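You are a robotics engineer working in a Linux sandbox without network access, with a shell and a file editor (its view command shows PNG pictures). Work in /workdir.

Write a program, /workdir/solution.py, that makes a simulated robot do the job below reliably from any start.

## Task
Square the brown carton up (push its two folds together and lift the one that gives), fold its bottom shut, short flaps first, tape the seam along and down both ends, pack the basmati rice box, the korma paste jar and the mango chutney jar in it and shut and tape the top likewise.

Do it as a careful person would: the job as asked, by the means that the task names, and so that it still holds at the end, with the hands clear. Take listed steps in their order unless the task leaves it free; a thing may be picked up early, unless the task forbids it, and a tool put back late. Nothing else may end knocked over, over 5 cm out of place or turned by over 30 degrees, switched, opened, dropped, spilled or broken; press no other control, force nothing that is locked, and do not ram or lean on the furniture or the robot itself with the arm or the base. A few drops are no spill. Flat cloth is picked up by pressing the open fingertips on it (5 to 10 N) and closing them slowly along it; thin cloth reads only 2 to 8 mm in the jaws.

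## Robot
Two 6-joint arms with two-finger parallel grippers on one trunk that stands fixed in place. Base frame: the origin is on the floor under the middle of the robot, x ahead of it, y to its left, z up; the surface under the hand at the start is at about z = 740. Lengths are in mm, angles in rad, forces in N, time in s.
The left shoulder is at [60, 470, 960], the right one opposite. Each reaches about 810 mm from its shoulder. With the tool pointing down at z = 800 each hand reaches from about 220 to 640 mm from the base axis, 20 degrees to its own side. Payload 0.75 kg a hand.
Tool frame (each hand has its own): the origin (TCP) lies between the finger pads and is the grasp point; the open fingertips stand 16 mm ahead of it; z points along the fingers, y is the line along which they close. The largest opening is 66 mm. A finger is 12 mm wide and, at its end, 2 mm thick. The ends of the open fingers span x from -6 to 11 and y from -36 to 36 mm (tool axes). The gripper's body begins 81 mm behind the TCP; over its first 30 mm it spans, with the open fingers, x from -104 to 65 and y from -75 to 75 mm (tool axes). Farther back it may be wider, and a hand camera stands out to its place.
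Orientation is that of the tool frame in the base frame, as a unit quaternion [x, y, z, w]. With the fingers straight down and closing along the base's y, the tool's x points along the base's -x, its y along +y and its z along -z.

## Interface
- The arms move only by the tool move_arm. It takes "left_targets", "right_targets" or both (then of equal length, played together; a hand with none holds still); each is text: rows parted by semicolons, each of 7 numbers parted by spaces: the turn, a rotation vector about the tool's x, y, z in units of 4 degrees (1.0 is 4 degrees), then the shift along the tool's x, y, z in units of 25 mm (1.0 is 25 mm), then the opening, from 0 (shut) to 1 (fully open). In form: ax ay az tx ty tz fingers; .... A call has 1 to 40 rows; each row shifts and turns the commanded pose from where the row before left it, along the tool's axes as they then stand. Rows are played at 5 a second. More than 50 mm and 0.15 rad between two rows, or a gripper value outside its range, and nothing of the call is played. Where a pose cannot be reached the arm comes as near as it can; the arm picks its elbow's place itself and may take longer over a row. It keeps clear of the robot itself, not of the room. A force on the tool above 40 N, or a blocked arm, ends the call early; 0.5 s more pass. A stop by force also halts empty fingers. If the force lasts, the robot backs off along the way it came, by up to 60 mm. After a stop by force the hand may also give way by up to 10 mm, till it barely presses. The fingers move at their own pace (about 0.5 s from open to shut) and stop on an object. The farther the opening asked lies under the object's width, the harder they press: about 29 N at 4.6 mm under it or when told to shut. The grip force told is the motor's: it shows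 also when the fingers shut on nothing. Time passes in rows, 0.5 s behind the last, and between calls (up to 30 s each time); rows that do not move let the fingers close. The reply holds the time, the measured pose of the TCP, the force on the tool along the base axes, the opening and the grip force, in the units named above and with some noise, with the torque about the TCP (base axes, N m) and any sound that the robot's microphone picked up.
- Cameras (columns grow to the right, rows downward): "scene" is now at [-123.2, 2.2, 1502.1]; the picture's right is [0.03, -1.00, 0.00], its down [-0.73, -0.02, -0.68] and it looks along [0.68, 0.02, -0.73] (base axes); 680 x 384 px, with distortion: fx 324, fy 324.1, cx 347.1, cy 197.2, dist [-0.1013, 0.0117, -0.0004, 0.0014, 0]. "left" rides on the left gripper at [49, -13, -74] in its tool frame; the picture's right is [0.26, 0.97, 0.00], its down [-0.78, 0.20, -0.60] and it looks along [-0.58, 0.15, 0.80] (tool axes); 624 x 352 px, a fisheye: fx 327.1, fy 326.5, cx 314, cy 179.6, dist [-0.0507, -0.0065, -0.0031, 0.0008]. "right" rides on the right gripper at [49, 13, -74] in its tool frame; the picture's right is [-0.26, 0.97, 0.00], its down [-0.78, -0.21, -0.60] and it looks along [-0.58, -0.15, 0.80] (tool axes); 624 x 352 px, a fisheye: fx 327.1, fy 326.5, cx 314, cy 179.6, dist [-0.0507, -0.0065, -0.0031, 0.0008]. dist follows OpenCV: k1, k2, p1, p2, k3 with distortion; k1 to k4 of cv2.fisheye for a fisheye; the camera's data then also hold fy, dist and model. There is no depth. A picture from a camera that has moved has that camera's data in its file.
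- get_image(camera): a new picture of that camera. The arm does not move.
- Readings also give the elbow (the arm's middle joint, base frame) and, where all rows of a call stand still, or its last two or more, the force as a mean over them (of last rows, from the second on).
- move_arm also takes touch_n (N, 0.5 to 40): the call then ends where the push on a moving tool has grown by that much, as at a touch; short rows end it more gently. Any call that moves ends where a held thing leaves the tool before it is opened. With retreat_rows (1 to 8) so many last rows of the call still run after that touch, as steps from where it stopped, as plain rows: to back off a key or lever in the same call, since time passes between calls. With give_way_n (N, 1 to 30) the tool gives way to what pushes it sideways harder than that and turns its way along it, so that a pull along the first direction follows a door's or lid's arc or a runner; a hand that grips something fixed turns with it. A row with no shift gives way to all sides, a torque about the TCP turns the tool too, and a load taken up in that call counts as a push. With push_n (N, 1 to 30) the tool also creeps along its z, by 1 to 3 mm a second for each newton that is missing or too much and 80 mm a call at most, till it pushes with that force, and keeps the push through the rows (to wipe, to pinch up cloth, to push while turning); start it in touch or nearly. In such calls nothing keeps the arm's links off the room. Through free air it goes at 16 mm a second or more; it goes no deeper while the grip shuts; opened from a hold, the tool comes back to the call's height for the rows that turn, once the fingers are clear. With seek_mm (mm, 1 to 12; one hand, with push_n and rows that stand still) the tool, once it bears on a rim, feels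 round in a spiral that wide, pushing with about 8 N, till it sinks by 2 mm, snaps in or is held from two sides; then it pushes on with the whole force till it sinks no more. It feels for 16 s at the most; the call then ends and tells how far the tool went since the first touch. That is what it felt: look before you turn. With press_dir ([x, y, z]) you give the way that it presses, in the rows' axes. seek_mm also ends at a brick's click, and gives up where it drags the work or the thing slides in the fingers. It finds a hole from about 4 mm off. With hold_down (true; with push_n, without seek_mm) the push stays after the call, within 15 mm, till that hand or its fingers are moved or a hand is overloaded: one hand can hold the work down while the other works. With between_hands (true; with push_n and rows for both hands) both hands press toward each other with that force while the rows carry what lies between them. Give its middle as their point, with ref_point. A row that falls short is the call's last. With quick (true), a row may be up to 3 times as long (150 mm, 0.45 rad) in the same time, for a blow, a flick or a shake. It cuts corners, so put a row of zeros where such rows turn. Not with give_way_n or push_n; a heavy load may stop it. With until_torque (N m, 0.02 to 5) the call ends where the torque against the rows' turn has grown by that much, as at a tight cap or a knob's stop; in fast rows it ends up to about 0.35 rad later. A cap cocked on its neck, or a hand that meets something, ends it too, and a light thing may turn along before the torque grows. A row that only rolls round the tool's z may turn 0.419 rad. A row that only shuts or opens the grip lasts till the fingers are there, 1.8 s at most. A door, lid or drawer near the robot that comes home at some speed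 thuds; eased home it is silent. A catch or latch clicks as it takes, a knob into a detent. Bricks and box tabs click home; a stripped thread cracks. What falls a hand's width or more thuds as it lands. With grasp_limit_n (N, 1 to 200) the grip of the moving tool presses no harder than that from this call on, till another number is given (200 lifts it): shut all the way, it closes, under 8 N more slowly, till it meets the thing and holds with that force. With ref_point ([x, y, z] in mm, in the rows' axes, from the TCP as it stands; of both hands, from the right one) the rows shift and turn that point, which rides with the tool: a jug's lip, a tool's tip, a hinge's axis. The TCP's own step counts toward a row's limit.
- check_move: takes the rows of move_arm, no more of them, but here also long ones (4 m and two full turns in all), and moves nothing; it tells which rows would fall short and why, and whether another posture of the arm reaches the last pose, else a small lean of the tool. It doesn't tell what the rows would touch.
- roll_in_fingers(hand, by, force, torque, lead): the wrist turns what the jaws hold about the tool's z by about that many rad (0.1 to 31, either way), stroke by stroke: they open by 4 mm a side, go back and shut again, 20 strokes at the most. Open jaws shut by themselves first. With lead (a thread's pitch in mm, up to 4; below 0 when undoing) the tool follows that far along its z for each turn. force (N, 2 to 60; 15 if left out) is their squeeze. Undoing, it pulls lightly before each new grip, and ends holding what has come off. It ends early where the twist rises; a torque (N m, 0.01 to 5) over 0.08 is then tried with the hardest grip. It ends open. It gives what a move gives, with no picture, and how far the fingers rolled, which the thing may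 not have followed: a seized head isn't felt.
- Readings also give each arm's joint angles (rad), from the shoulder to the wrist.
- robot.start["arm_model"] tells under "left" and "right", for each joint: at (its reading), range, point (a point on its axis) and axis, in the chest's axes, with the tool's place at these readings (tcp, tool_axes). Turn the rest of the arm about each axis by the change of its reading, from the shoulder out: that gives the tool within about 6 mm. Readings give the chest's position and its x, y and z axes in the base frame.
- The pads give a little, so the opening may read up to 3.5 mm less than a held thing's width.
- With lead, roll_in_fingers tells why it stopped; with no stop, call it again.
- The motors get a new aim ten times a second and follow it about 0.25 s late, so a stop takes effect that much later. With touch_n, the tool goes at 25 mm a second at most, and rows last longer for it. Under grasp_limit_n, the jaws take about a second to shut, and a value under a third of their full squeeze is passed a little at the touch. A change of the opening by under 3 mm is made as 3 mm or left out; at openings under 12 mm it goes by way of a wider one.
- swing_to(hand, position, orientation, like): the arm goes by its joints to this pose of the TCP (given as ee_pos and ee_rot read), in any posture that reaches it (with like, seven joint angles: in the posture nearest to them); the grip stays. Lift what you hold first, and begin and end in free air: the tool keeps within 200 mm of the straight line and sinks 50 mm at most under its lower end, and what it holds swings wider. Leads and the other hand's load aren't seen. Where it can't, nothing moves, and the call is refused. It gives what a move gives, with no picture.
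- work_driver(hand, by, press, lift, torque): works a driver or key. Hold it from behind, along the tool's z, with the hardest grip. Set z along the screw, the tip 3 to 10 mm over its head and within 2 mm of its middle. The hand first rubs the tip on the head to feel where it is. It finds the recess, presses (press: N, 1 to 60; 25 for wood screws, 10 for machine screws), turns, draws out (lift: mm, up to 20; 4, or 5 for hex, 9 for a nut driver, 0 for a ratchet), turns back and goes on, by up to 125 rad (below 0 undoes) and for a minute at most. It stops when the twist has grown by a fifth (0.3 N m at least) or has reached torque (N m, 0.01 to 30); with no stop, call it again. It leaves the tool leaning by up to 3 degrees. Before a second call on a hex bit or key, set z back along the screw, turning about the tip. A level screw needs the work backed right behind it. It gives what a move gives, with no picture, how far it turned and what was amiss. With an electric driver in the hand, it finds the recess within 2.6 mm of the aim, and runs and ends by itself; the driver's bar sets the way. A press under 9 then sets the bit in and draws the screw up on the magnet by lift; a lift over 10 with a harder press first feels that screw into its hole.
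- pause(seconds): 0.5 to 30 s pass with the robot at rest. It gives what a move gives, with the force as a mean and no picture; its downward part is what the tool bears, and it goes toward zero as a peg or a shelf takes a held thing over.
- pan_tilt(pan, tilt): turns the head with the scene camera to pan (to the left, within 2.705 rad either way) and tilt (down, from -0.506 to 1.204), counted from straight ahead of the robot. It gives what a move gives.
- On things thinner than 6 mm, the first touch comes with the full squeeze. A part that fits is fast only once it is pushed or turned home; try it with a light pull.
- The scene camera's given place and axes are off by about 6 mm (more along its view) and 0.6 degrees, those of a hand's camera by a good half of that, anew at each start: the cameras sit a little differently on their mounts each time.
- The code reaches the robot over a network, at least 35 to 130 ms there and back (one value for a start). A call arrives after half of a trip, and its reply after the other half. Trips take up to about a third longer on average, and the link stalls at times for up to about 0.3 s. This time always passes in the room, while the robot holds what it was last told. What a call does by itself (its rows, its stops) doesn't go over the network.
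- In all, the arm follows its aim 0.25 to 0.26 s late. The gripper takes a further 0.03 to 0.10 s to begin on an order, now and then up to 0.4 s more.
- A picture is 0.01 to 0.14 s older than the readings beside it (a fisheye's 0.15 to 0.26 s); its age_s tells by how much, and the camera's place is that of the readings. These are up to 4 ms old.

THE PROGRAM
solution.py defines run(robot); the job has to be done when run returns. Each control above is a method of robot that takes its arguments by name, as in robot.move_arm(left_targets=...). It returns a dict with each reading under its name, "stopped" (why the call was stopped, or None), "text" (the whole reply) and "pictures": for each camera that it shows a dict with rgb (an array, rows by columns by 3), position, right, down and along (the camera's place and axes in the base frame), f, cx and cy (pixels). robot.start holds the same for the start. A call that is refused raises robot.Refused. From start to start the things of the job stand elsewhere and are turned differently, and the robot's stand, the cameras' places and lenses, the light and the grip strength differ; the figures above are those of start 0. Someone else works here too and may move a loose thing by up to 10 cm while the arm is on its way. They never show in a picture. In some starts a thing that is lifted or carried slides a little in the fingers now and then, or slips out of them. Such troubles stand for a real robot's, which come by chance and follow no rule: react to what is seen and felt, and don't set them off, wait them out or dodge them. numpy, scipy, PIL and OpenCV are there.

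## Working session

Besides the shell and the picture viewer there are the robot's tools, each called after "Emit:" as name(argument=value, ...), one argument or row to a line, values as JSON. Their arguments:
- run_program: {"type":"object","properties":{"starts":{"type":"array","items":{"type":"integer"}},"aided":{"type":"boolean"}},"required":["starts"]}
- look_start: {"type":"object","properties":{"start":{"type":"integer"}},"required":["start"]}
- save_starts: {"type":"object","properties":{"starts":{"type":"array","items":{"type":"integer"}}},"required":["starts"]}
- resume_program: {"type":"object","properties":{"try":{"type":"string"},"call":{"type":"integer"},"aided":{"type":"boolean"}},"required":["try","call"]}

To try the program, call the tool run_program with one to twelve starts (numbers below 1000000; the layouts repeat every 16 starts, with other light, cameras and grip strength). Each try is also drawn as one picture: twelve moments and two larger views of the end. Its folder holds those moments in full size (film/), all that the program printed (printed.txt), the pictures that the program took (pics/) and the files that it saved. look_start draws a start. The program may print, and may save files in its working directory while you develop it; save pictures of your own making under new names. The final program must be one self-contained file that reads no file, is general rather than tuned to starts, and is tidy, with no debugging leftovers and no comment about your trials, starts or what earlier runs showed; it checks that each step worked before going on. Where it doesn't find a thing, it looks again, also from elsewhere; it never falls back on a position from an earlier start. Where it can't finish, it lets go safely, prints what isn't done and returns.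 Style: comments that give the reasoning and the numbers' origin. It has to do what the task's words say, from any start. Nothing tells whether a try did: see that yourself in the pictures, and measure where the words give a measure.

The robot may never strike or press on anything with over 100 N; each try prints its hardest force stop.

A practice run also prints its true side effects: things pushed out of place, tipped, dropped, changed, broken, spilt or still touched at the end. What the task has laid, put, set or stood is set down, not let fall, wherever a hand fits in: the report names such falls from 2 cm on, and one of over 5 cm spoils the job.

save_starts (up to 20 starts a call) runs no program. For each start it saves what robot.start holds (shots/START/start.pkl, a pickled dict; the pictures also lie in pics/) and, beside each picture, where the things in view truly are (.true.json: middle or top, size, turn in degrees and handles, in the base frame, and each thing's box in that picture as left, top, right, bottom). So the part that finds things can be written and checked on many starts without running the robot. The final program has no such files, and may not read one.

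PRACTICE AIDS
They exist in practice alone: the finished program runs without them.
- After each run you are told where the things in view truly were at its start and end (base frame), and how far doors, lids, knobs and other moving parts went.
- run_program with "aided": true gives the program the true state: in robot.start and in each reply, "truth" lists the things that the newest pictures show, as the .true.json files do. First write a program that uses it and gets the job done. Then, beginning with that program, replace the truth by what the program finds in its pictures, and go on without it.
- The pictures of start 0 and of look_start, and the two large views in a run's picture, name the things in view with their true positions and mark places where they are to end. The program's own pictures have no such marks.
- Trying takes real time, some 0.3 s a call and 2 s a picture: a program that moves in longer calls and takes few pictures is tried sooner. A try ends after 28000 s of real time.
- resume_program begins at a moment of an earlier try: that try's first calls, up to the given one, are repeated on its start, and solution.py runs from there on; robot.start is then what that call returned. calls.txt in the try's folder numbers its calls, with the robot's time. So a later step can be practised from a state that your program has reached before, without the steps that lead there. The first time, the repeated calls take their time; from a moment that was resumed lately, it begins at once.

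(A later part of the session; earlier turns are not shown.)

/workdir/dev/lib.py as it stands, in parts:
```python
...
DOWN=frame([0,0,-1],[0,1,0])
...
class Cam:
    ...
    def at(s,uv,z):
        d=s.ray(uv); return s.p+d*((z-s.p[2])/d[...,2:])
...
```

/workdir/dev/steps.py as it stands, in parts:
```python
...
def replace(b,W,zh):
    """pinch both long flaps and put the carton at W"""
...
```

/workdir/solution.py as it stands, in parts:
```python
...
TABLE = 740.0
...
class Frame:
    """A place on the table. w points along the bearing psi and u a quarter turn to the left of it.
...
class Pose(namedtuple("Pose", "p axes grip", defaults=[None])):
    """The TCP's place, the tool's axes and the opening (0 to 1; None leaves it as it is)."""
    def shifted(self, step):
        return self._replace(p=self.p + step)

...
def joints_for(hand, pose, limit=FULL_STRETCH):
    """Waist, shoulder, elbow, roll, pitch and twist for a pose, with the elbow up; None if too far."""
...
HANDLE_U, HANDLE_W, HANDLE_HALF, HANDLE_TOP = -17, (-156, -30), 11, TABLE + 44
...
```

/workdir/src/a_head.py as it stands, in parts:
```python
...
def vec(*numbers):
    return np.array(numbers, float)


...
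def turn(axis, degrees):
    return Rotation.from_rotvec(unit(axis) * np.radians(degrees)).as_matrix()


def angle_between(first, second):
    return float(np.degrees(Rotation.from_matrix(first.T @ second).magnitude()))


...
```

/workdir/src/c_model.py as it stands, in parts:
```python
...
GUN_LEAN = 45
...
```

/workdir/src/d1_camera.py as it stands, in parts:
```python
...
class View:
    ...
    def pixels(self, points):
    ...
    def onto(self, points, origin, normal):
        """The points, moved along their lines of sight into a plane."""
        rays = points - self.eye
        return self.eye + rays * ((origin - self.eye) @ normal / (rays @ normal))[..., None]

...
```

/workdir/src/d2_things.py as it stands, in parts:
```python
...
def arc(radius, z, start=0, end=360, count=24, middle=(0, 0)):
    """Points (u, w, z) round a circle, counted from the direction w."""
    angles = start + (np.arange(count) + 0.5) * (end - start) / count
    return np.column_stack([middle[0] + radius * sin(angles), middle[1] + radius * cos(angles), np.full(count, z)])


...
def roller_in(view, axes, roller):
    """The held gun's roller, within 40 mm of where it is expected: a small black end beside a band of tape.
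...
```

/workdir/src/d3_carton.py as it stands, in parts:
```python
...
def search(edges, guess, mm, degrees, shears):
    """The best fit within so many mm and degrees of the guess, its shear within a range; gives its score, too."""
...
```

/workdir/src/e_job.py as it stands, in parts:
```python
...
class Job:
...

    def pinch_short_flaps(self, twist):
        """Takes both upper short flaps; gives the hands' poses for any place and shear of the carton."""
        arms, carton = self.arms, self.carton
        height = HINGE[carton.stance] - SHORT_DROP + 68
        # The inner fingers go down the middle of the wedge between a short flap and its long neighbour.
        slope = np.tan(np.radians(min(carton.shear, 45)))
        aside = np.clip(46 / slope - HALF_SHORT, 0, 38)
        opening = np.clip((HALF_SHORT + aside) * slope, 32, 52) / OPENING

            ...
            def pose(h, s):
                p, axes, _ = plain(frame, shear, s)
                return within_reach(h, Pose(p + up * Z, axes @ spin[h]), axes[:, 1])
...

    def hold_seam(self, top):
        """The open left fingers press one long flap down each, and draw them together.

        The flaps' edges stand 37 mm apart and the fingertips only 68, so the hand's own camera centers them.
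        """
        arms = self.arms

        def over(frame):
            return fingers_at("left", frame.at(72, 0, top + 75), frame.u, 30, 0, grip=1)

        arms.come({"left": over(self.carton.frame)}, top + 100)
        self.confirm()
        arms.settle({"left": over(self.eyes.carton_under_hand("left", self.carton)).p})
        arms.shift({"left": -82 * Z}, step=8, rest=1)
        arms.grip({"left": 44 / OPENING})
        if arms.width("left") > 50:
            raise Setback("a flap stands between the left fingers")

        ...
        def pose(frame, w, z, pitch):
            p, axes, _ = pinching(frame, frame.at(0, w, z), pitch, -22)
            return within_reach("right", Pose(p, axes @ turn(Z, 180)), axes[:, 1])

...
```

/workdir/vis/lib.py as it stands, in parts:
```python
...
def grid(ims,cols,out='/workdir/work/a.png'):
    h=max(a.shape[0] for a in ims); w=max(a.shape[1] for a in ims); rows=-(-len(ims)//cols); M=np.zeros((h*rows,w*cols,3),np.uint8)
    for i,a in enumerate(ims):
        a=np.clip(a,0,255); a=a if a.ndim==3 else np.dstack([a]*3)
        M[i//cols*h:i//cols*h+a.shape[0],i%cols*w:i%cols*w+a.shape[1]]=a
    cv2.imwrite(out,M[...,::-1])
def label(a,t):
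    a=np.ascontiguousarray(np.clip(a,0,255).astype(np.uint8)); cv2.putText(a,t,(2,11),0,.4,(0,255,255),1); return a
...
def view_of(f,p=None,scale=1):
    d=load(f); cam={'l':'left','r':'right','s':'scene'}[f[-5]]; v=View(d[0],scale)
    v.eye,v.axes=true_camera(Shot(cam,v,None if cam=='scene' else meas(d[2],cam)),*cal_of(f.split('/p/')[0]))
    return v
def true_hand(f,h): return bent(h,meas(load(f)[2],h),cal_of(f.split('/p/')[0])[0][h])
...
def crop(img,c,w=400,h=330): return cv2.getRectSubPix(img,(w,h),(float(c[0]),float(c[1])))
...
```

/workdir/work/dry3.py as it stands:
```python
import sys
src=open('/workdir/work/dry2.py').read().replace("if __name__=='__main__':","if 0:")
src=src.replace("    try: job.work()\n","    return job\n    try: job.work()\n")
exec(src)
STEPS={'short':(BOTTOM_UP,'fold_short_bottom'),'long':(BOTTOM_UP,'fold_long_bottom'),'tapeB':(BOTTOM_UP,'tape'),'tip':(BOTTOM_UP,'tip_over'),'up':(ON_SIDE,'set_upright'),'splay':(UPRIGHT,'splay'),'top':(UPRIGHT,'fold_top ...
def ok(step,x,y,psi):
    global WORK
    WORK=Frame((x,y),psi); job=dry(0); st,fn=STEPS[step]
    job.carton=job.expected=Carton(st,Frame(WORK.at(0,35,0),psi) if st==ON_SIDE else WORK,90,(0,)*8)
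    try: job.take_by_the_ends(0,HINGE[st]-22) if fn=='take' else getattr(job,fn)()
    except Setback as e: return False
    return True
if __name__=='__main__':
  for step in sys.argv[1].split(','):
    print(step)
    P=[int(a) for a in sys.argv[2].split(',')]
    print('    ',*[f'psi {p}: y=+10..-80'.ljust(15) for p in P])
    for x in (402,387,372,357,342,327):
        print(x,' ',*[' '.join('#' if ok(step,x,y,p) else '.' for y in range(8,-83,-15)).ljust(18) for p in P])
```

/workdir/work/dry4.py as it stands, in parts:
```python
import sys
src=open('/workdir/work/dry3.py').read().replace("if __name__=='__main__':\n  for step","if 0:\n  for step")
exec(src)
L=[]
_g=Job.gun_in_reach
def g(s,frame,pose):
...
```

```bash
cd /workdir && cat > work/sn.py <<'E'
import re,sys,glob,numpy as np
for f in sorted(glob.glob(f'/workdir/runs/{sys.argv[1]}*/log.txt')):
    out=[]; first=None; snap=False
    for l in open(f):
        m=re.search(r'\[(\d+)\] roller .*?: \[([^]]*)\]',l)
        if m and first is None: first=int(m[1]); out.append(f'@{first}')
        if m: out.append('R'+str(np.array(m[2].split(),float).round().astype(int)).replace('  ',' '))
        if 'heard' in l and 'snap' in l: snap=True
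        m=re.search(r'^  \[(\d+)\].*true \[([^]]*)\]',l)
        if m and snap and first: out.append(f'SNAP+{int(m[1])-first}({",".join(m[2].split())})'); snap=False
        if l.startswith('!!') and out: out.append('!!')
        m=re.search(r'tape_on .*?: (.*)',l)
        if m and out: print(f.split('/')[-2][-2:],*out,'=>',np.round(eval(m[1]),2).tolist()); out=[]; first=None; snap=False
    if out: print(f.split('/')[-2][-2:],*out)
E
python3 work/sn.py 130; ./tl 130_start47 | awk '/^== 22/{f=1} /^== 25/{f=0} f' | head -70
```

```text
40 @271 R[176 42 17] R[186 34 14] R[185 36 14] R[187 36 16] SNAP+30(272,-4,1) => [1.0, 68.0, 60.0]
40 @470 R[184 38 20] SNAP+3(-132,-13,-53) SNAP+4(-132,-14,-37) R[184 36 16] R[183 28 17] R[180 28 16] SNAP+29(127,-1,-63) SNAP+32(246,2,-1) => [1.0, 68.0, 68.0]
41 @237 R[187 37  8] R[188 34 12] R[186 37 11] R[187 37 12] SNAP+30(278,-2,2) => [1.0, 68.0, 60.0]
41 @438 R[192 34 12] R[186 37 14] R[185 36 14] R[190 36 17] SNAP+31(262,-4,13) => [1.0, 68.0, 68.0]
42 @169 R[190 35 20] R[188 33 17] R[186 32 17] R[177 32 13] SNAP+29(282,7,-9) => [1.0, 46.0, 62.0]
42 @371 R[186 37 19] SNAP+2(-126,-7,-51) SNAP+4(-125,-8,-38) R[186 36 14] R[186 31 14] R[185 31 17] SNAP+30(253,-4,-2) => [1.0, 68.0, 68.0]
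45 @169 R[187 36 17] R[186 32 15] R[185 33 13] R[180 33 12] SNAP+29(278,-7,2) => [1.0, 68.0, 60.0]
45 @372 R[182 39 -6] SNAP+4(-126,4,-43) R[185 38 10] SNAP+10(-47,7,14) R[184 35 11] R[186 35 14] SNAP+30(262,0,10) => [0.85, 68.0, 68.0]
45 @442 R[189 36 18] SNAP+3(-130,-13,-50) SNAP+4(-130,-10,-33) R[187 37 12] R[186 35 12] R[189 35 15] SNAP+31(255,-14,12) => [1.0, 68.0, 68.0]
46 @211 R[188 36 17] R[190 35 14] R[189 36 12] R[191 35 15] SNAP+31(277,-2,10) => [1.0, 64.0, 60.0]
46 @405 R[184 38 14] SNAP+4(-126,-7,-40) R[186 38  9] R[185 36  8] R[185 36 11] SNAP+30(133,-4,-57) SNAP+32(253,-8,12) !! => [1.0, 68.0, 68.0]
47 @220 R[183 38  6] R[196 33 12] R[196 33 12] R[196 33 14] SNAP+30(287,-11,-9) => [1.0, 68.0, 60.0]
47 @423 R[176 42 -5] SNAP+5(-121,7,-28) R[181 31  6] SNAP+10(-16,10,15) R[185 34 13] R[182 34 16] SNAP+30(257,-11,-1) => [0.56, 68.0, 0.0]
47 @497 R[180 40 -6] SNAP+4(-123,-1,-43) R[183 36  9] SNAP+10(-39,5,16) R[183 34 11] R[189 34 15] SNAP+30(266,-13,3) => [0.85, 68.0, 68.0]
47 @568 R[172 44 -8] SNAP+5(-126,3,-27) R[158 60 -14] SNAP+10(-121,6,-54) !! SNAP+12(-48,13,132) => [0.88, 68.0, 68.0]
47 @621 R[182 40 -9] SNAP+4(-125,-5,-42) R[184 38  5] SNAP+10(-45,4,14) R[184 35  7] R[182 35 11] SNAP+30(259,-18,2) => [0.88, 68.0, 68.0]
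47 @694 R[177 42 -6] SNAP+4(-125,-1,-48) R[183 34  8] SNAP+10(-30,10,15) R[184 33 13] R[180 33 14] SNAP+27(133,-6,-58) SNAP+29(131,-10,-54) SNAP+30(248,-8,-1) => [0.85, 68.0, 68.0]
47 @777 R[193 34 14] R[191 30 10] R[192 35 10] R[192 35 12] SNAP+28(141,-8,-45) SNAP+29(263,-10,1) => [1.0, 68.0, 68.0]
50 @222 R[175 42 11] R[182 34 10] SNAP+11(49,1,17) R[186 34  9] R[189 34 12] SNAP+29(270,-4,8) => [0.68, 66.0, 60.0]
50 @290 R[174 43 10] SNAP+11(-134,-21,-72) !! SNAP+17(-159,1,64) => [0.71, 66.0, 60.0]
50 @358 R[176 42 11] R[186 33 11] R[183 30 10] R[181 30  9] SNAP+29(267,-11,-2) => [1.0, 64.0, 60.0]
53 @238 R[191 35 20] R[192 24 22] R[186 32 18] R[183 32 17] SNAP+30(278,-3,-4) => [1.0, 68.0, 60.0]
54 @188 R[178 41 -6] R[187 34  2] SNAP+10(-41,0,16) R[187 34  2] R[183 34  1] SNAP+30(280,-8,0) !! => [0.95, 62.0, 0.0]
54 @274 R[185 38 -3] R[187 32  3] R[186 36  0] R[182 36  1] SNAP+29(276,-13,5) => [1.0, 66.0, 62.0]
54 @513 R[175 43 -8] SNAP+4(-123,-6,-47) R[182 35  1] R[182 35  1] R[184 35  6] SNAP+30(262,0,7) => [1.0, 68.0, 68.0]
55 @222 R[184 38  1] R[185 36  6] R[184 37  4] R[182 37  6] SNAP+29(274,-4,5) => [1.0, 66.0, 60.0]
55 @423 R[182 39  2] SNAP+4(-122,2,-39) R[184 39 17] SNAP+10(-44,7,15) R[185 44 16] R[194 44 24] !! SNAP+32(54,-33,151) !! !! !!
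== 22 tape @471 t=1019 real 1181
 [482] carton_under_hand 0.1s: [-3.9 0.3]
 [489] gun_under_hand 0.3s: [567.6 -598.3] 11 err [16.6 -1.3] 0
 [494] e[-5 2 -28] F[1 -1 -11] w21.8 | est [-607 -313 71] true [-598 -305 90]
 [495] e[-3 -3 -14] F[-14 -1 -5] w21.8 | est [-173 -69 7] true [-170 -88 0]
 [496] e[-5 -3 -15] F[-14 -3 -4] w21.8 | est [-171 -9 -19] true [-168 -30 -26]
 [497] roller 0.1s: [180.5 40. -6.2] at [-171.4 -27.8 823.1] true [-168.7 -29. 821.2]
 [498] e[-4 0 -14] F[-3 -1 -2] w21.8 | est [-147 1 -36] true [-143 -2 -39]
 [499] e[12 -25 -27] F[21 -1 -8] w21.8 | est [-125 -7 -53] true [-124 -8 -59] RIP
 [500] e[15 -27 -25] F[19 -1 -7] w22.1 | est [-123 -8 -52] true [-124 -6 -60]
 >>[501] heard: snap, rip
 [501] e[12 -24 -32] F[7 -2 -12] w22.4 | est [-118 -6 -31] true [-123 -1 -43] RIP
 [502] e[13 -25 -33] F[7 -2 -12] w22.4 | est [-117 -4 -7] true [-122 4 -20] RIP
 [503] e[6 -9 -30] F[8 1 -8] w22.7 | est [-111 1 15] true [-119 11 4] RIP
 [504] e[0 -1 -35] F[3 1 -10] w21.8 | est [-91 0 19] true [-90 13 14]
 [505] e[2 0 -29] F[12 5 3] w21.8 | est [-90 10 17] true [-88 22 14]
 [506] roller 0.1s: [183.3 36.2 9.4] at [-93.5 25.7 860. ] true [-87.5 21.6 860.8]
 >>[507] heard: snap, rip
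 [507] e[3 -1 8] F[11 5 3] w21.8 | est [-48 8 13] true [-39 5 16] RIP
 [508] e[3 -1 8] F[8 6 3] w21.8 | est [13 3 13] true [21 -2 15] RIP RIP
 [513] roller 0.1s: [182.6 33.6 10.7] at [11.3 2.8 860. ] true [21.4 -2.2 861.6]
 [514] e[2 0 8] F[6 5 2] w21.8 | est [59 0 13] true [69 -5 14] RIP RIP
 [515] e[-2 1 7] F[4 6 2] w21.8 | est [105 -2 11] true [115 -7 13] RIP
 [516] e[-3 -1 -10] F[0 2 -11] w21.8 | est [102 -12 17] true [114 -16 20]
 [517] e[-3 -4 3] F[1 -11 -6] w21.8 | est [113 -10 28] true [122 -12 20]
 [518] e[-1 -6 2] F[4 -13 -3] w21.8 | est [123 -6 26] true [126 -9 19]
 [519] e[-1 -5 2] F[4 -14 -2] w21.8 | est [141 1 -2] true [144 -2 -8]
 [520] roller 0.1s: [189.3 33.5 15.1] at [134.8 5. 842.5] true [144.5 -1.6 838.5]
 [521] e[-2 -2 1] F[-2 7 -4] w21.8 | est [138 1 -5] true [149 -5 -12]
 [522] e[-21 -2 -9] F[-9 17 -10] w21.8 | est [122 -5 -17] true [135 -12 -25] RIP
 [523] e[-26 0 -8] F[-11 17 -10] w21.8 | est [122 -5 -18] true [134 -12 -26]
 [524] e[-22 -2 8] F[-6 2 -1] w21.8 | est [121 -2 -22] true [135 -11 -31]
 [525] e[-24 -1 10] F[-6 4 0] w21.8 | est [121 -1 -46] true [134 -10 -54] RIP
 [526] e[-1 -5 3] F[5 -14 -1] w21.8 | est [130 0 -37] true [143 -7 -46]
 >>[527] heard: snap
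 [527] e[-6 -1 -16] F[-2 6 -8] w21.8 | est [258 -7 3] true [266 -13 3]
 [529] e[0 2 -9] F[5 8 0] w21.8 | est [59 -155 71] true [67 -162 70]
 [534] e[-2 2 -3] F[0 0 1] w21.6 | est [-601 -287 -74] true [-600 -288 -76]
 [536] e[-4 3 -5] F[-5 2 5] w21.6 | est [-600 -289 -99] true [-600 -291 -80]
 [537] e[-3 3 -1] F[-8 4 12] w21.6 | est [-601 -290 -98] true [-599 -290 -78]
 [538] e[-4 3 -4] F[-4 1 5] w52.6 | est [-601 -290 -101] true [-601 -291 -79]
== 23 tidy_gun @540 t=1162 real 1410
 [548] tape_on 0.3s: (np.float64(0.8536585365853658), 68, 68)
== 24 tape @542 t=1171 real 1418
 [553] carton_under_hand 0.1s: [-8.7 -0.5]
 [560] gun_under_hand 0.3s: [575.7 -599.2] 16 err [16.7 -0.2] -0
 [565] e[-6 1 -28] F[2 -1 -12] w21.8 | est [-607 -304 72] true [-598 -298 91]
 [566] e[-3 -4 -14] F[-14 0 -6] w21.8 | est [-179 -74 7] true [-176 -96 2]
 [567] e[-6 -4 -16] F[-15 -3 -4] w21.8 | est [-177 -16 -20] true [-174 -36 -26]
 [568] roller 0.1s: [171.8 44.2 -8.3] at [-177.1 -35.8 832.6] true [-172.7 -37. 822.2]
 [569] e[-4 -1 -11] F[-5 -1 0] w21.8 | est [-153 -2 -34] true [-148 -3 -46]
 [570] e[12 -26 -26] F[20 -1 -9] w21.8 | est [-131 -11 -51] true [-127 -10 -64] RIP
 [571] e[15 -30 -26] F[21 -1 -8] w22.1 | est [-129 -12 -52] true [-128 -9 -69]
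 [572] e[11 -25 -33] F[6 -1 -11] w22.4 | est [-125 -10 -31] true [-128 -4 -51] RIP
 >>[573] heard: snap, rip
 [573] e[13 -25 -33] F[7 -3 -12] w22.4 | est [-122 -7 -5] true [-126 3 -27] RIP
 [574] e[6 -7 -27] F[18 5 -5] w22.4 | est [-116 0 15] true [-125 10 -5]
 [575] e[6 -7 -31] F[10 3 -6] w22.4 | est [-109 -2 19] true [-122 8 2]
 [576] e[4 -7 -44] F[6 2 -1] w22.4 | est [-111 0 -4] true [-122 12 -19]
 [577] roller 0.1s: [157.8 60.3 -13.5] at [-97.7 -4.8 860. ] true [-121.5 12.1 828.1]
 >>[578] heard: snap, rip
 [578] e[23 -25 -22] F[20 2 -6] w23.5 | est [-86 -12 -22] true [-121 6 -54] RIP
tape: the roller sinks between the flaps
!! [578] the roller sinks between the flaps :: tape_along_top:1832 < tape:1881
 >>[580] heard: snap, rip, snap
 [580] e[-2 3 12] F[-11 -7 -12] w21.8 | est [-38 0 161] true [-48 13 132] RIP
 [581] e[1 3 9] F[12 -6 -6] w21.6 | est [-600 -339 130] true [-599 -301 102]
```

```bash
cd /workdir && for a in 45:169 45:442 41:438 40:470 50:222 50:290 54:188; do s=${a%:*}; n=${a#*:}; echo "# $a"; ./tl 130_start$s 1 999 | grep -A15 "\[$n\] roller" | grep -v "^ >>.*thud" | sed 's/ est \[[^]]*\]//; s/ roller 0.1s//; s/ >>\[[0-9]*\] heard: snap.*/SNAP/' | head -14 | cut -c1-90; done
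```

```text
# 45:169
 [169]: [187.2 36.5 16.7] at [-177.2 -4.5 887.2] true [-176.6 -7.4 891.2]
 [170] e[-2 -1 -12] F[0 2 0] w21.8 | true [-153 0 -32]
 [171] e[9 -15 -26] F[18 0 -6] w21.8 | true [-124 -6 -47]
 [172] e[14 -23 -25] F[19 -2 -6] w22.0 | true [-123 -6 -49] RIP
 [173] e[12 -20 -31] F[8 -3 -11] w22.0 | true [-124 -6 -27] RIP
 [174] e[15 -21 -32] F[8 -2 -11] w22.0 | true [-123 -5 -6] RIP
 [175] e[4 -3 -30] F[7 1 -7] w22.0 | true [-113 -1 12] RIP
 [176] e[4 1 -31] F[7 3 -6] w22.0 | true [-102 0 23]
 [177] e[6 -1 -31] F[11 6 4] w21.8 | true [-103 2 15]
 [178]: [186.4 32. 14.9] at [-106.7 5.3 932. ] true [-102.7 2.2 934.2]
 [179] e[5 0 7] F[11 5 4] w21.8 | true [-41 -2 17] RIP RIP
 [180] e[5 -1 6] F[7 5 7] w21.8 | true [20 -2 18] RIP RIP
 [185]: [184.7 33.2 13.2] at [12.5 0.5 932. ] true [21.5 -1.5 935.5]
 [186] e[5 0 6] F[5 5 7] w22.0 | true [67 -3 18] RIP RIP
# 45:442
 [442]: [189.2 35.5 17.7] at [-176. -3.4 813.3] true [-174.2 -5. 818.6]
 [443] e[-2 0 -12] F[-1 -1 -1] w21.8 | true [-156 -1 -31]
 [444] e[11 -22 -25] F[20 0 -7] w22.0 | true [-130 -11 -48] RIP
SNAP
 [445] e[14 -26 -24] F[20 -2 -7] w22.0 | true [-130 -13 -50] RIP
SNAP
 [446] e[11 -23 -31] F[9 -2 -12] w22.0 | true [-130 -10 -33] RIP
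 [447] e[13 -25 -31] F[9 -3 -12] w22.0 | true [-130 -10 -11] RIP
 [448] e[2 -1 -27] F[14 4 -5] w22.0 | true [-109 0 16] RIP
 [449] e[2 -1 -29] F[10 4 -6] w22.0 | true [-101 -1 22]
 [450] e[2 0 -32] F[10 4 4] w21.8 | true [-92 2 15]
 [451]: [186.8 37.2 11.8] at [-94.8 2.9 860. ] true [-91.6 2.3 862. ]
 [452] e[4 -1 8] F[11 5 3] w21.8 | true [-51 -1 15] RIP
 [453] e[4 -1 8] F[9 5 4] w21.8 | true [11 -3 14] RIP RIP
# 41:438
 [438]: [192.1 34.2 12.4] at [-170.8 -7.7 809.3] true [-170. -6.4 817.4]
 [439] e[-1 -2 -13] F[0 1 0] w21.9 | true [-151 4 -28]
 [440] e[11 -22 -27] F[20 0 -8] w21.9 | true [-126 -3 -47] RIP
 [441] e[14 -25 -26] F[19 -1 -8] w22.0 | true [-126 -3 -50]
 [442] e[12 -24 -32] F[8 -2 -11] w22.2 | true [-126 -1 -28] RIP
 [443] e[15 -25 -33] F[9 -2 -11] w22.2 | true [-126 2 -8] RIP
 [444] e[2 -2 -31] F[12 4 -6] w21.9 | true [-104 9 18] RIP
 [445] e[2 -2 -31] F[6 2 -7] w21.9 | true [-93 10 27]
 [446] e[4 -1 -38] F[11 5 3] w21.9 | true [-89 16 15]
 [447]: [185.8 36.9 14.4] at [-92.4 13.6 860. ] true [-89. 16.1 861.7]
 [448] e[5 -2 8] F[9 4 3] w21.9 | true [-45 8 15] RIP RIP
 [449] e[5 -1 8] F[8 6 3] w21.9 | true [18 3 14] RIP RIP
 [455]: [185.4 35.7 14.5] at [14.2 2.2 860. ] true [17.9 3.4 861. ]
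 [456] e[4 0 8] F[6 7 3] w21.9 | true [66 2 15] RIP RIP
# 40:470
 [470]: [183.9 38.1 19.7] at [-173.7 0.4 818.4] true [-179.3 -3.4 819.2]
 [471] e[-3 -2 -9] F[1 0 0] w21.8 | true [-154 -3 -32]
 [472] e[10 -21 -23] F[19 -1 -8] w21.8 | true [-132 -11 -49] RIP
SNAP
 [473] e[14 -25 -23] F[15 -2 -7] w21.8 | true [-132 -13 -53] RIP
SNAP
 [474] e[11 -25 -30] F[8 -3 -11] w22.0 | true [-132 -14 -37] RIP
 [475] e[13 -25 -31] F[6 -4 -11] w22.0 | true [-131 -10 -15] RIP
 [476] e[5 -8 -26] F[9 1 -6] w22.0 | true [-123 -4 10]
 [477] e[0 -3 -32] F[4 1 -9] w21.8 | true [-101 -7 16]
 [478] e[2 -1 -28] F[11 5 4] w21.8 | true [-98 2 14] RIP
 [479]: [184.4 35.5 15.9] at [-95.5 5.7 860. ] true [-98.3 1.8 861.1]
 [480] e[4 -2 8] F[10 5 3] w21.8 | true [-53 1 15] RIP RIP
 [481] e[5 -2 9] F[9 6 4] w21.8 | true [10 1 15] RIP RIP
# 50:222
 [222]: [175.2 42.4 10.9] at [-175.9 -6.6 901.7] true [-183.5 -8.1 892. ]
 [223] e[0 -1 -15] F[5 1 -2] w21.8 | true [-153 -2 -48]
 [224] e[12 -20 -26] F[19 0 -7] w21.8 | true [-132 -8 -64]
 [225] e[15 -23 -25] F[21 -2 -5] w22.1 | true [-131 -9 -67]
 [226] e[13 -21 -31] F[7 -2 -11] w22.4 | true [-131 -11 -44] RIP
 [227] e[16 -22 -33] F[8 -2 -11] w22.4 | true [-129 -8 -24] RIP
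 [228] e[8 -7 -31] F[7 0 -6] w22.4 | true [-131 -4 -6]
 [229] e[8 -4 -29] F[6 2 -6] w22.1 | true [-117 -1 13]
 [230] e[10 -5 -24] F[14 4 5] w21.8 | true [-120 2 10] RIP
 [231]: [181.8 34.5 10.4] at [-114.5 6.2 932. ] true [-119.6 1.9 929. ]
 [232] e[30 -23 20] F[16 1 8] w23.4 | true [-113 -4 14]
SNAP
 [233] e[15 -6 1] F[10 6 5] w21.8 | true [49 1 17] RIP RIP
 [238]: [186.3 33.5 9.4] at [63.3 3. 932. ] true [63.7 0.9 936. ]
# 50:290
 [290]: [173.8 43.1 9.9] at [-175.1 -17.1 901.6] true [-181.6 -20.2 889.8]
 [291] e[-2 -1 -11] F[0 0 0] w21.8 | true [-154 -9 -45]
 [292] e[11 -21 -25] F[20 -1 -5] w22.1 | true [-133 -17 -64]
 [293] e[15 -24 -24] F[21 -1 -5] w22.1 | true [-134 -19 -67]
 [294] e[12 -21 -31] F[7 -3 -12] w22.4 | true [-132 -18 -50]
 [295] e[-3 0 -15] F[-15 -3 -5] w22.1 | true [-154 -10 -53] RIP
 [296] e[14 -21 -24] F[21 0 -6] w22.1 | true [-132 -16 -66]
 [297] e[16 -28 -22] F[20 -2 -5] w22.4 | true [-133 -22 -72]
 [298] e[17 -28 -22] F[20 -2 -6] w23.1 | true [-133 -22 -76]
 [299] e[17 -26 -30] F[11 -2 -10] w23.4 | true [-131 -20 -46]
 [300] e[-3 -1 -15] F[-15 -2 -5] w22.1 | true [-153 -12 -53]
SNAP
 [301] e[16 -25 -24] F[20 0 -5] w22.4 | true [-134 -21 -72]
 [302] e[18 -28 -22] F[21 -1 -6] w23.4 | true [-132 -22 -79]
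# 54:188
 [188]: [177.8 41.2 -6.1] at [-177.2 -29. 898.9] true [-171.2 -30.6 892.1]
 [189] e[-1 0 -11] F[2 0 0] w21.8 | true [-148 0 -41]
 [190] e[12 -20 -27] F[18 -2 -5] w21.9 | true [-122 -6 -61]
 [191] e[15 -25 -26] F[20 -2 -5] w21.9 | true [-122 -6 -66]
 [192] e[13 -23 -34] F[7 -3 -12] w22.0 | true [-123 -4 -42] RIP
 [193] e[15 -23 -32] F[6 -4 -10] w22.1 | true [-122 -3 -19] RIP
 [194] e[8 -8 -35] F[4 -1 -9] w22.1 | true [-121 -2 -5]
 [195] e[6 -1 -32] F[4 0 -9] w22.0 | true [-106 5 15]
 [196] e[4 1 -26] F[14 6 6] w21.8 | true [-97 11 16]
 [197]: [187.4 33.7 2. ] at [-105.1 16.6 932. ] true [-96.8 11.3 934.8]
SNAP
 [198] e[4 2 7] F[13 6 4] w21.8 | true [-41 0 16] RIP
 [199] e[3 1 8] F[9 6 5] w21.8 | true [18 -6 16] RIP RIP
 [204]: [186.7 34.4 1.6] at [11.7 -2.5 932. ] true [20.1 -5.7 934.3]
```

```bash
cd /workdir && sed -n '/^def roller_in/,/^def room_in/p' src/d2_things.py; sed -n '/^def tape_/,$p' src/d3_carton.py; for s in 45 47 50; do grep -n "tape_on" runs/130_start$s/log.txt | sed 's/np.float64//' | tr '\n' ' '; echo; done
```

```text
def roller_in(view, axes, roller):
    """The held gun's roller, within 40 mm of where it is expected: a small black end beside a band of tape.

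    The picture tells nothing of its distance, which stays as expected. Gives a score of about 1, too.
    """
    tape = coloured(tints(view), ORANGE)
    dark = np.minimum(cv2.morphologyEx(np.log(view.rgb[..., 0] + 20), cv2.MORPH_BLACKHAT, np.ones((9, 9))), 1.2)
    parts = ((dark, np.vstack([arc(7, 27, count=8), arc(3, 27, count=4)])), (-0.5 * dark, arc(12, 41, count=8)),
             (0.3 * tape, patch(0, (-6, 2), np.linspace(-18, 18, 5))))
    across = tool_axes(roller - view.eye, Z)[:, :2].T

    def score(shifts):
        return sum(view.sample(image, roller + points @ axes.T + (shifts @ across)[:, None]).mean(-1)
                   for image, points in parts) - (shifts ** 2).sum(1) / 70 ** 2

    fit, best = climb(score, lattice((0, 0), (40, 40), (20, 20)), (2, 2), 2)
    return fit, roller + best @ across


def room_in(view, name, good):
def tape_down(view, carton, end):
    """How far the tape runs down an end wall (1: left, -1: right), as a strip more vivid than the card beside it."""
    w, depth = np.meshgrid(np.arange(-60, 61, 2), np.arange(14, 70, 2))
    wall = carton.frame.at(end * (HALF_LONG + CARD), w[..., None], HINGE[carton.stance] - depth[..., None])
    vivid = view.sample(tints(view), wall).sum(-1)
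    taped = (vivid > np.percentile(vivid, 30, axis=1, keepdims=True) + 0.13).sum(1) >= 15
    return 12 + 2 * int(np.cumprod(taped).sum()) if taped[0] else 0


def tape_along(view, carton):
    """The share of the seam that has tape on both its sides."""
    u, w = np.meshgrid(np.linspace(-100, 100, 41), (-4, 4), indexing="ij")
    seam = carton.frame.at(u[..., None], w[..., None], HINGE[carton.stance] + 2)
    return (view.sample(coloured(tints(view), ORANGE), seam).min(-1) > 0.4).mean()
156:   [150] tape_on 0.1s: (0, 0, 0) 233:   [219] tape_on 0.3s: ((1.0), 68, 60) 388:   [343] tape_on 0.1s: (0, 0, 0) 480:   [424] tape_on 0.3s: ((0.8536585365853658), 68, 68) 561:   [495] tape_on 0.3s: ((1.0), 68, 68) 
209:   [191] tape_on 0.1s: (0, 0, 0) 300:   [273] tape_on 0.3s: ((1.0), 68, 60) 452:   [394] tape_on 0.1s: (0, 0, 0) 546:   [477] tape_on 0.3s: ((0.5609756097560976), 68, 0) 627:   [548] tape_on 0.3s: ((0.8536585365853658), 68, 68) 691:   [601] tape_on 0.3s: ((0.8780487804878049), 68, 68) 775:   [675] tape_on 0.3s: ((0.8780487804878049), 68, 68) 860:   [748] tape_on 0.3s: ((0.8536585365853658), 68, 68) 951:   [829] tape_on 0.3s: ((1.0), 68, 68) 
228:   [203] tape_on 0.1s: (0, 0, 0) 305:   [271] tape_on 0.3s: ((0.6829268292682927), 66, 60) 373:   [329] tape_on 0.3s: ((0.7073170731707317), 66, 60) 461:   [408] tape_on 0.3s: ((1.0), 64, 60) 
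```

```bash
cd /workdir && cat > vis/rol9.py <<'E'
exec(open('/workdir/vis/lib.py').read())
ims=[]; G=turn(Y,-GUN_LEAN)
for a in sys.argv[1:]:
    s,n=a.split(':'); f=f'/workdir/runs/130_start{s}/p/{int(n):03d}s.pkl'
    v=view_of(f); h=true_hand(f,'right'); ly=h.axes@G; ax=ly[:,(1,0,2)]*(-1,1,-1)
    exp=h.p+ly@vec(186,35,8)
    sc,seen=roller_in(v,ax,exp); q=ly.T@(v.onto(seen,exp,ly[:,1])-h.p)
    k=8; img=cv2.resize(np.uint8(v.rgb),None,fx=k,fy=k,interpolation=cv2.INTER_CUBIC)
    for c,col in ((exp,(0,255,0)),(seen,(0,255,255))):
        for x,y in np.int32((v.pixels(c+arc(13,27,count=12)@ax.T)+.5)*k): cv2.circle(img,(x,y),1,col,-1)
    ims.append(label(crop(img,(v.pixels(exp-25*ly[:,0])+.5)*k,400,340),f'{a} {sc:.2f} {q.round()}'))
grid(ims,4)
E
python3 vis/rol9.py 50:222 50:290 47:423 47:568 54:188 40:271 45:169 41:438 47:777 47:220 53:238 55:423
```

```text
(no output)
```

View /workdir/work/a.png

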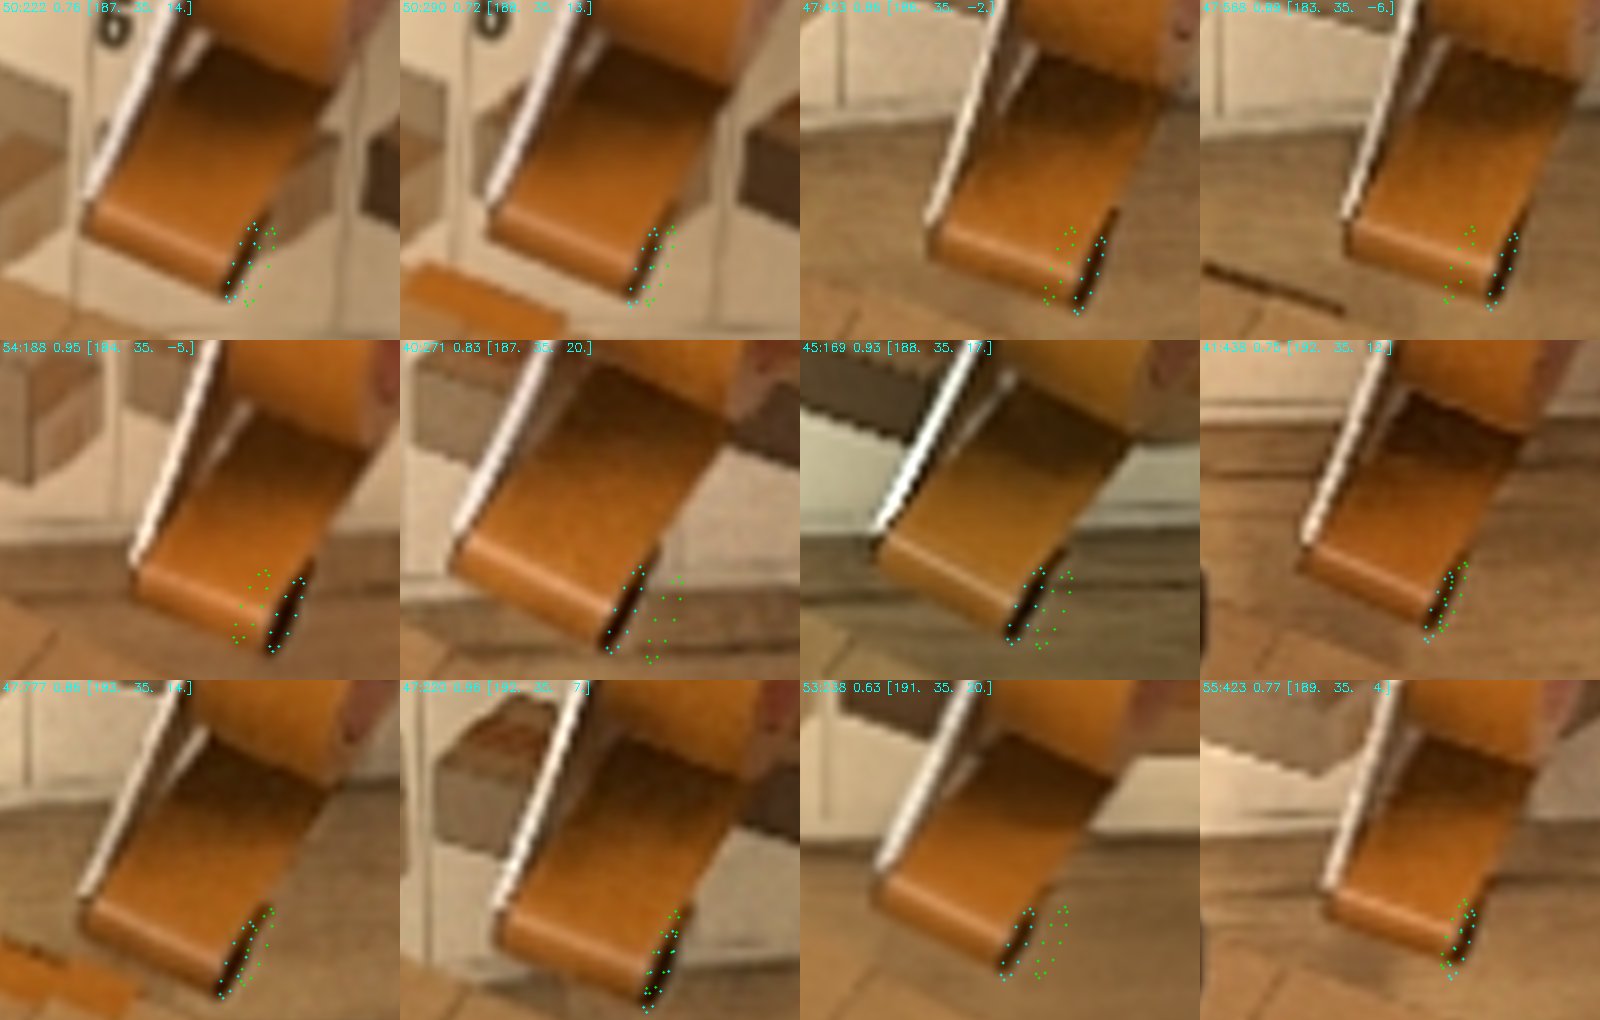

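```bash
cd /workdir && grep -B8 -A3 "^!! \[220\]" runs/130_start54/log.txt | cut -c1-220; grep -B8 -A12 "^!! \[442\]" runs/130_start46/log.txt | cut -c1-220; sed -n 1849,1853p runs/130_start54/solution.py; cat > /tmp/j.py <<'E'
exec(open('/workdir/vis/lib.py').read())
for c,psi in (((402,-615),10),((550,-598),11),((520,-510),10),((470,-535),10),((402,-500),10),((450,-660),10),((560,-660),10)):
  gun=Frame(c,psi)
  for lean in (45,50):
    P=Pose(gun.at(HANDLE_U, -50, TABLE + 28), turn(Z, gun.psi + 180) @ DOWN @ turn(Y, lean))
    print(c,lean,*[joints_for('right',P.shifted(h*Z)).round() for h in (0,60,200)])
E
python3 /tmp/j.py; grep -h -A7 "gun_under_hand" runs/130_*/log.txt | grep "est" | awk 'NR%3==1' | sed 's/.*est//' | tr -d '[]' | awk '{printf "%d ", $3-$7}'
```

```text
  [216] r [106 103 975] e[-26   0   4] F[-5  3  1] w21.9 | est [125  -6 -50] true [135  -8 -60]
  [217] r [ 99 121 978] e[-4 -3 -2] F[  5 -20  -4] w21.9 | est [138  -2 -42] true [146  -5 -50]
    >>[218] heard: snap
  [218] r [  95  129 1104] e[ -8   5 -20] F[-1 10 -5] w21.9 | est [266  -5   3] true [280  -8   0]
  [219] r [  93  129 1092] e[-10   5 -32] F[  2 -12  -7] w21.9 | 
    >>[220] stopped in row 3 (right hand): the force on the tool passed its limit at 45 N (the readings are from after the stop); the commanded pose is now the measured one
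  [220] r [ 100  127 1060] e[-132  289 -122] F[  2 -21 -10] w21.9 | est [257 -16 -40] true [271 -19 -43]
tape: stopped in row 3 (right hand): the force on the tool passed its limit at 45 N (the readings are from after the stop); the commanded pose is now the measured one
!! [220] stopped in row 3 (right hand): the force on the tool passed its limit at 45 N (the readings are from after the stop); the commanded pose is now the measured one :: play:290 < glide:304 < tape_down_left_end:1851 
  [222] r [  99  132 1122] e[ -2   5 -18] F[-2 15 -2] w21.9 | est [273  23  19] true [286  19  16]
  [223] r [ 509 -458  966] e[  3   4 -15] F[13 -3 -5] w21.8 | est [-372  -51    7] true [-341  -59   82]
  [224] r [ 424 -640  946] e[  2   5 -18] F[ 8 -7 -6] w21.8 | est [-564 -321   22] true [-546 -342  100]
  [438] r [  76   92 1037] e[ -3   0 -24] F[ 0 -1 -1] w21.8 | 
  [439] r [ 232 -173 1101] e[  2   1 -11] F[ 3  8 -1] w21.8 | est [  57 -156   69] true [  58 -154   67]
  [440] l [264 127 937] e[ -2   1 -10] F[ 7 -6 -2] w66.0 | est [  57 -157   69] true [  59 -154   66]
  [441] l [ 299  469 1052] e[ 33 343 105] F[ 1 -2 -4] w66.0 | 
    >>[442] heard: thud
    >>[442] stopped in row 36 (right hand): the held thing left the tool; the commanded pose is now the measured one
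  [442] r [ 418 -450  989] e[-1 50 12] F[2 1 0] w0.0 | est [-357 -135  128] true [-349 -134  -63]
tape: stopped in row 36 (right hand): the held thing left the tool; the commanded pose is now the measured one
!! [442] stopped in row 36 (right hand): the held thing left the tool; the commanded pose is now the measured one :: play:290 < swing:333 < put_gun_back:1731 < tape:1892
  [444] l [ 299  470 1053] e[-1  0 -7] F[-1 -1  1] w66.0 | (331,-44) 60 t1 
  [445] r [ 417 -450 1034] e[-2  0 -6] F[ 1  0 -5] w0.0 | (331,-44) 60 t1 
  [446] l [ 299  470 1053] e[-1  0 -7] F[ 1  0 -4] w66.0 | 
  [447] r [ 299 -470 1052] e[-119  -20   12] F[ 1  0 -4] w0.0 | 
-- @447
      carton score 537.66
   [448] carton 2.0s: upright [330.4 -46. ] psi 60.5 sh 90 flaps [90 90 90 90 90 90 60 88] | err [-0.9 -1.9] 0.4 true  sh 89 [90 90 90 90 90 90 90 90] tilt 1
== 21 tidy_gun @447 t=958 real 1147
      tape gun score 0.78
   [449] gun 0.1s: [ 497.  -470.5] 86 err [-3.  -2.5] 1
  [450] r [ 507 -521  961] e[-3  0 -7] F[-9  4  0] w59.6 | (331,-44) 60 t1 
  [451] r [ 507 -522  824] e[-4  0 -4] F[-1  0  2] w59.6 | (331,-44) 60 t1 
        arms.glide({"right": [arms.aim["right"].turned(frame.w, 12 * k).shifted(36 * k * Z) for k in range(1, 5)]}, spin=3, rest=1)
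        arms.put_at("right", arms.measured("right"))
        arms.glide({"right": [self.gun_pose(frame, 170, 0, top + 70, -10), self.gun_pose(frame, 60, -150, top + 80, 0)]},
                   step=18)

(402, -615) 45 [-51.  26. 142. 106.  40.  17.] [-51.  12. 143.  91.  38.  37.] [-51. -12. 134.  56.  49.  84.]
(402, -615) 50 [-54.  29. 142. 109.  47.  11.] [-54.  15. 144.  97.  44.  29.] [-54. -12. 136.  64.  50.  75.]
(550, -598) 45 [-31.  34. 119. 107.  29.  39.] [-31.  24. 120.  90.  28.  58.] [-31.   6. 112.  52.  37. 102.]
(550, -598) 50 [-32.  35. 120. 115.  35.  29.] [-32.  25. 122. 102.  32.  45.] [-32.   6. 115.  64.  36.  90.]
(520, -510) 45 [-18.  29. 133. 138.  30.  17.] [-18.  16. 134. 121.  23.  37.] [-18.  -5. 126.  50.  26. 113.]
(520, -510) 50 [-19.  31. 135. 143.  38.  11.] [-19.  18. 137. 131.  30.  25.] [-19.  -6. 130.  67.  24.  95.]
(470, -535) 45 [-27.  26. 141. 133.  36.  13.] [-27.  12. 142. 116.  28.  33.] [-27. -12. 133.  54.  32. 102.]
(470, -535) 50 [-29.  29. 142. 136.  44.   8.] [-29.  14. 144. 124.  35.  23.] [-29. -12. 137.  68.  31.  88.]
(402, -500) 45 [-27.  24. 156. 143.  45.  -0.] [-27.   4. 158. 127.  32.  21.] [-27. -28. 147.  51.  33. 106.]
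(402, -500) 50 [-29.  29. 157. 143.  54.  -4.] [-29.   8. 159. 132.  41.  12.] [-29. -28. 150.  64.  33.  93.]
(450, -660) 45 [-50.  31. 128.  97.  38.  31.] [-50.  19. 129.  83.  38.  48.] [-50.  -1. 121.  55.  48.  86.]
(450, -660) 50 [-51.  33. 128. 102.  43.  24.] [-51.  21. 130.  91.  42.  39.] [-51.  -0. 123.  63.  49.  78.]
(560, -660) 45 [-37.  38. 109.  91.  31.  51.] [-37.  29. 110.  78.  32.  66.] [-37.  13. 103.  50.  42. 101.]
(560, -660) 50 [-39.  39. 110. 101.  36.  41.] [-39.  30. 112.  90.  35.  55.] [-39.  13. 106.  61.  41.  91.]
4 3 -8 -4 4 5 -2 -15 4 5 2 -8 -13 12 8 7 6 7 9 14 9 9 8 11 8 8 7 5 5 
```

```bash
cd /workdir && cat > work/dry5.py <<'E'
import sys
src=open('/workdir/work/dry3.py').read().replace("if __name__=='__main__':\n  for step","if 0:\n  for step")
exec(src)
L={}
_w=within_reach
def within_reach(hand,pose,*a,**k):
    fr=[f for f in traceback.extract_stack() if f.name in ('fold_short_bottom','fold_long_bottom','square','steer','tip_over','set_upright','splay','fold_top','hold_seam','tape','pinch_short_flaps')]
    names=[f.name for f in traceback.extract_stack()]
    key=(hand[0],fr[-1].name[:9],fr[-1].lineno)
    try: r=_w(hand,pose,*a,**k)
    except Setback: L[key]=99; return pose
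    if not {'aside','come','raised','leave','gun_in_reach'}&set(names): L[key]=max(L.get(key,0),round(angle_between(r.axes,pose.axes)))
    return r
R={}
C=[tuple(map(int,a.split(','))) for a in sys.argv[1:]]
for c in C:
    L.clear(); bad=[s for s in ('short','long','tapeB','tip','up','splay','top','tapeT') if not ok(s,*c)]; print(c,bad); R[c]=dict(L)
for k in R[C[0]]:
    if any(R[c].get(k) for c in C): print(k,*[f'{R[c].get(k,-1):4d}' for c in C])
E
python3 work/dry5.py 342,-52,58 325,-59,57 360,-52,58 360,-42,58 368,-45,57 360,-62,58
```

```text
(342, -52, 58) []
(325, -59, 57) []
(360, -52, 58) []
(360, -42, 58) []
(368, -45, 57) ['up']
(360, -62, 58) []
('r', 'pinch_sho', 1558)    0    0    1    3    4    0
('l', 'pinch_sho', 1567)    0    0    0    0    0    4
('r', 'pinch_sho', 1567)    3    0    7    9   10    5
('r', 'pinch_sho', 1570)    0    0    1    3    4    0
('r', 'steer', 1580)    0    0    1    3    4    0
('r', 'fold_shor', 1638)    0    0    2    4    5    0
('r', 'fold_shor', 1651)    0    0    0    0    1    0
('r', 'set_uprig', 1981)    5    0   99   99   99   16
('l', 'splay', 1682)    0    0    0    0    0    2
('r', 'splay', 1684)    0    0    2    3    4    0
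('l', 'splay', 1685)    0    0    0    0    0    1
('r', 'splay', 1685)    0    0    2    3    4    0
('r', 'fold_top', 1696)    4    0    9   10   11    7
('r', 'fold_top', 1699)    0    0    4    6    6    3
```

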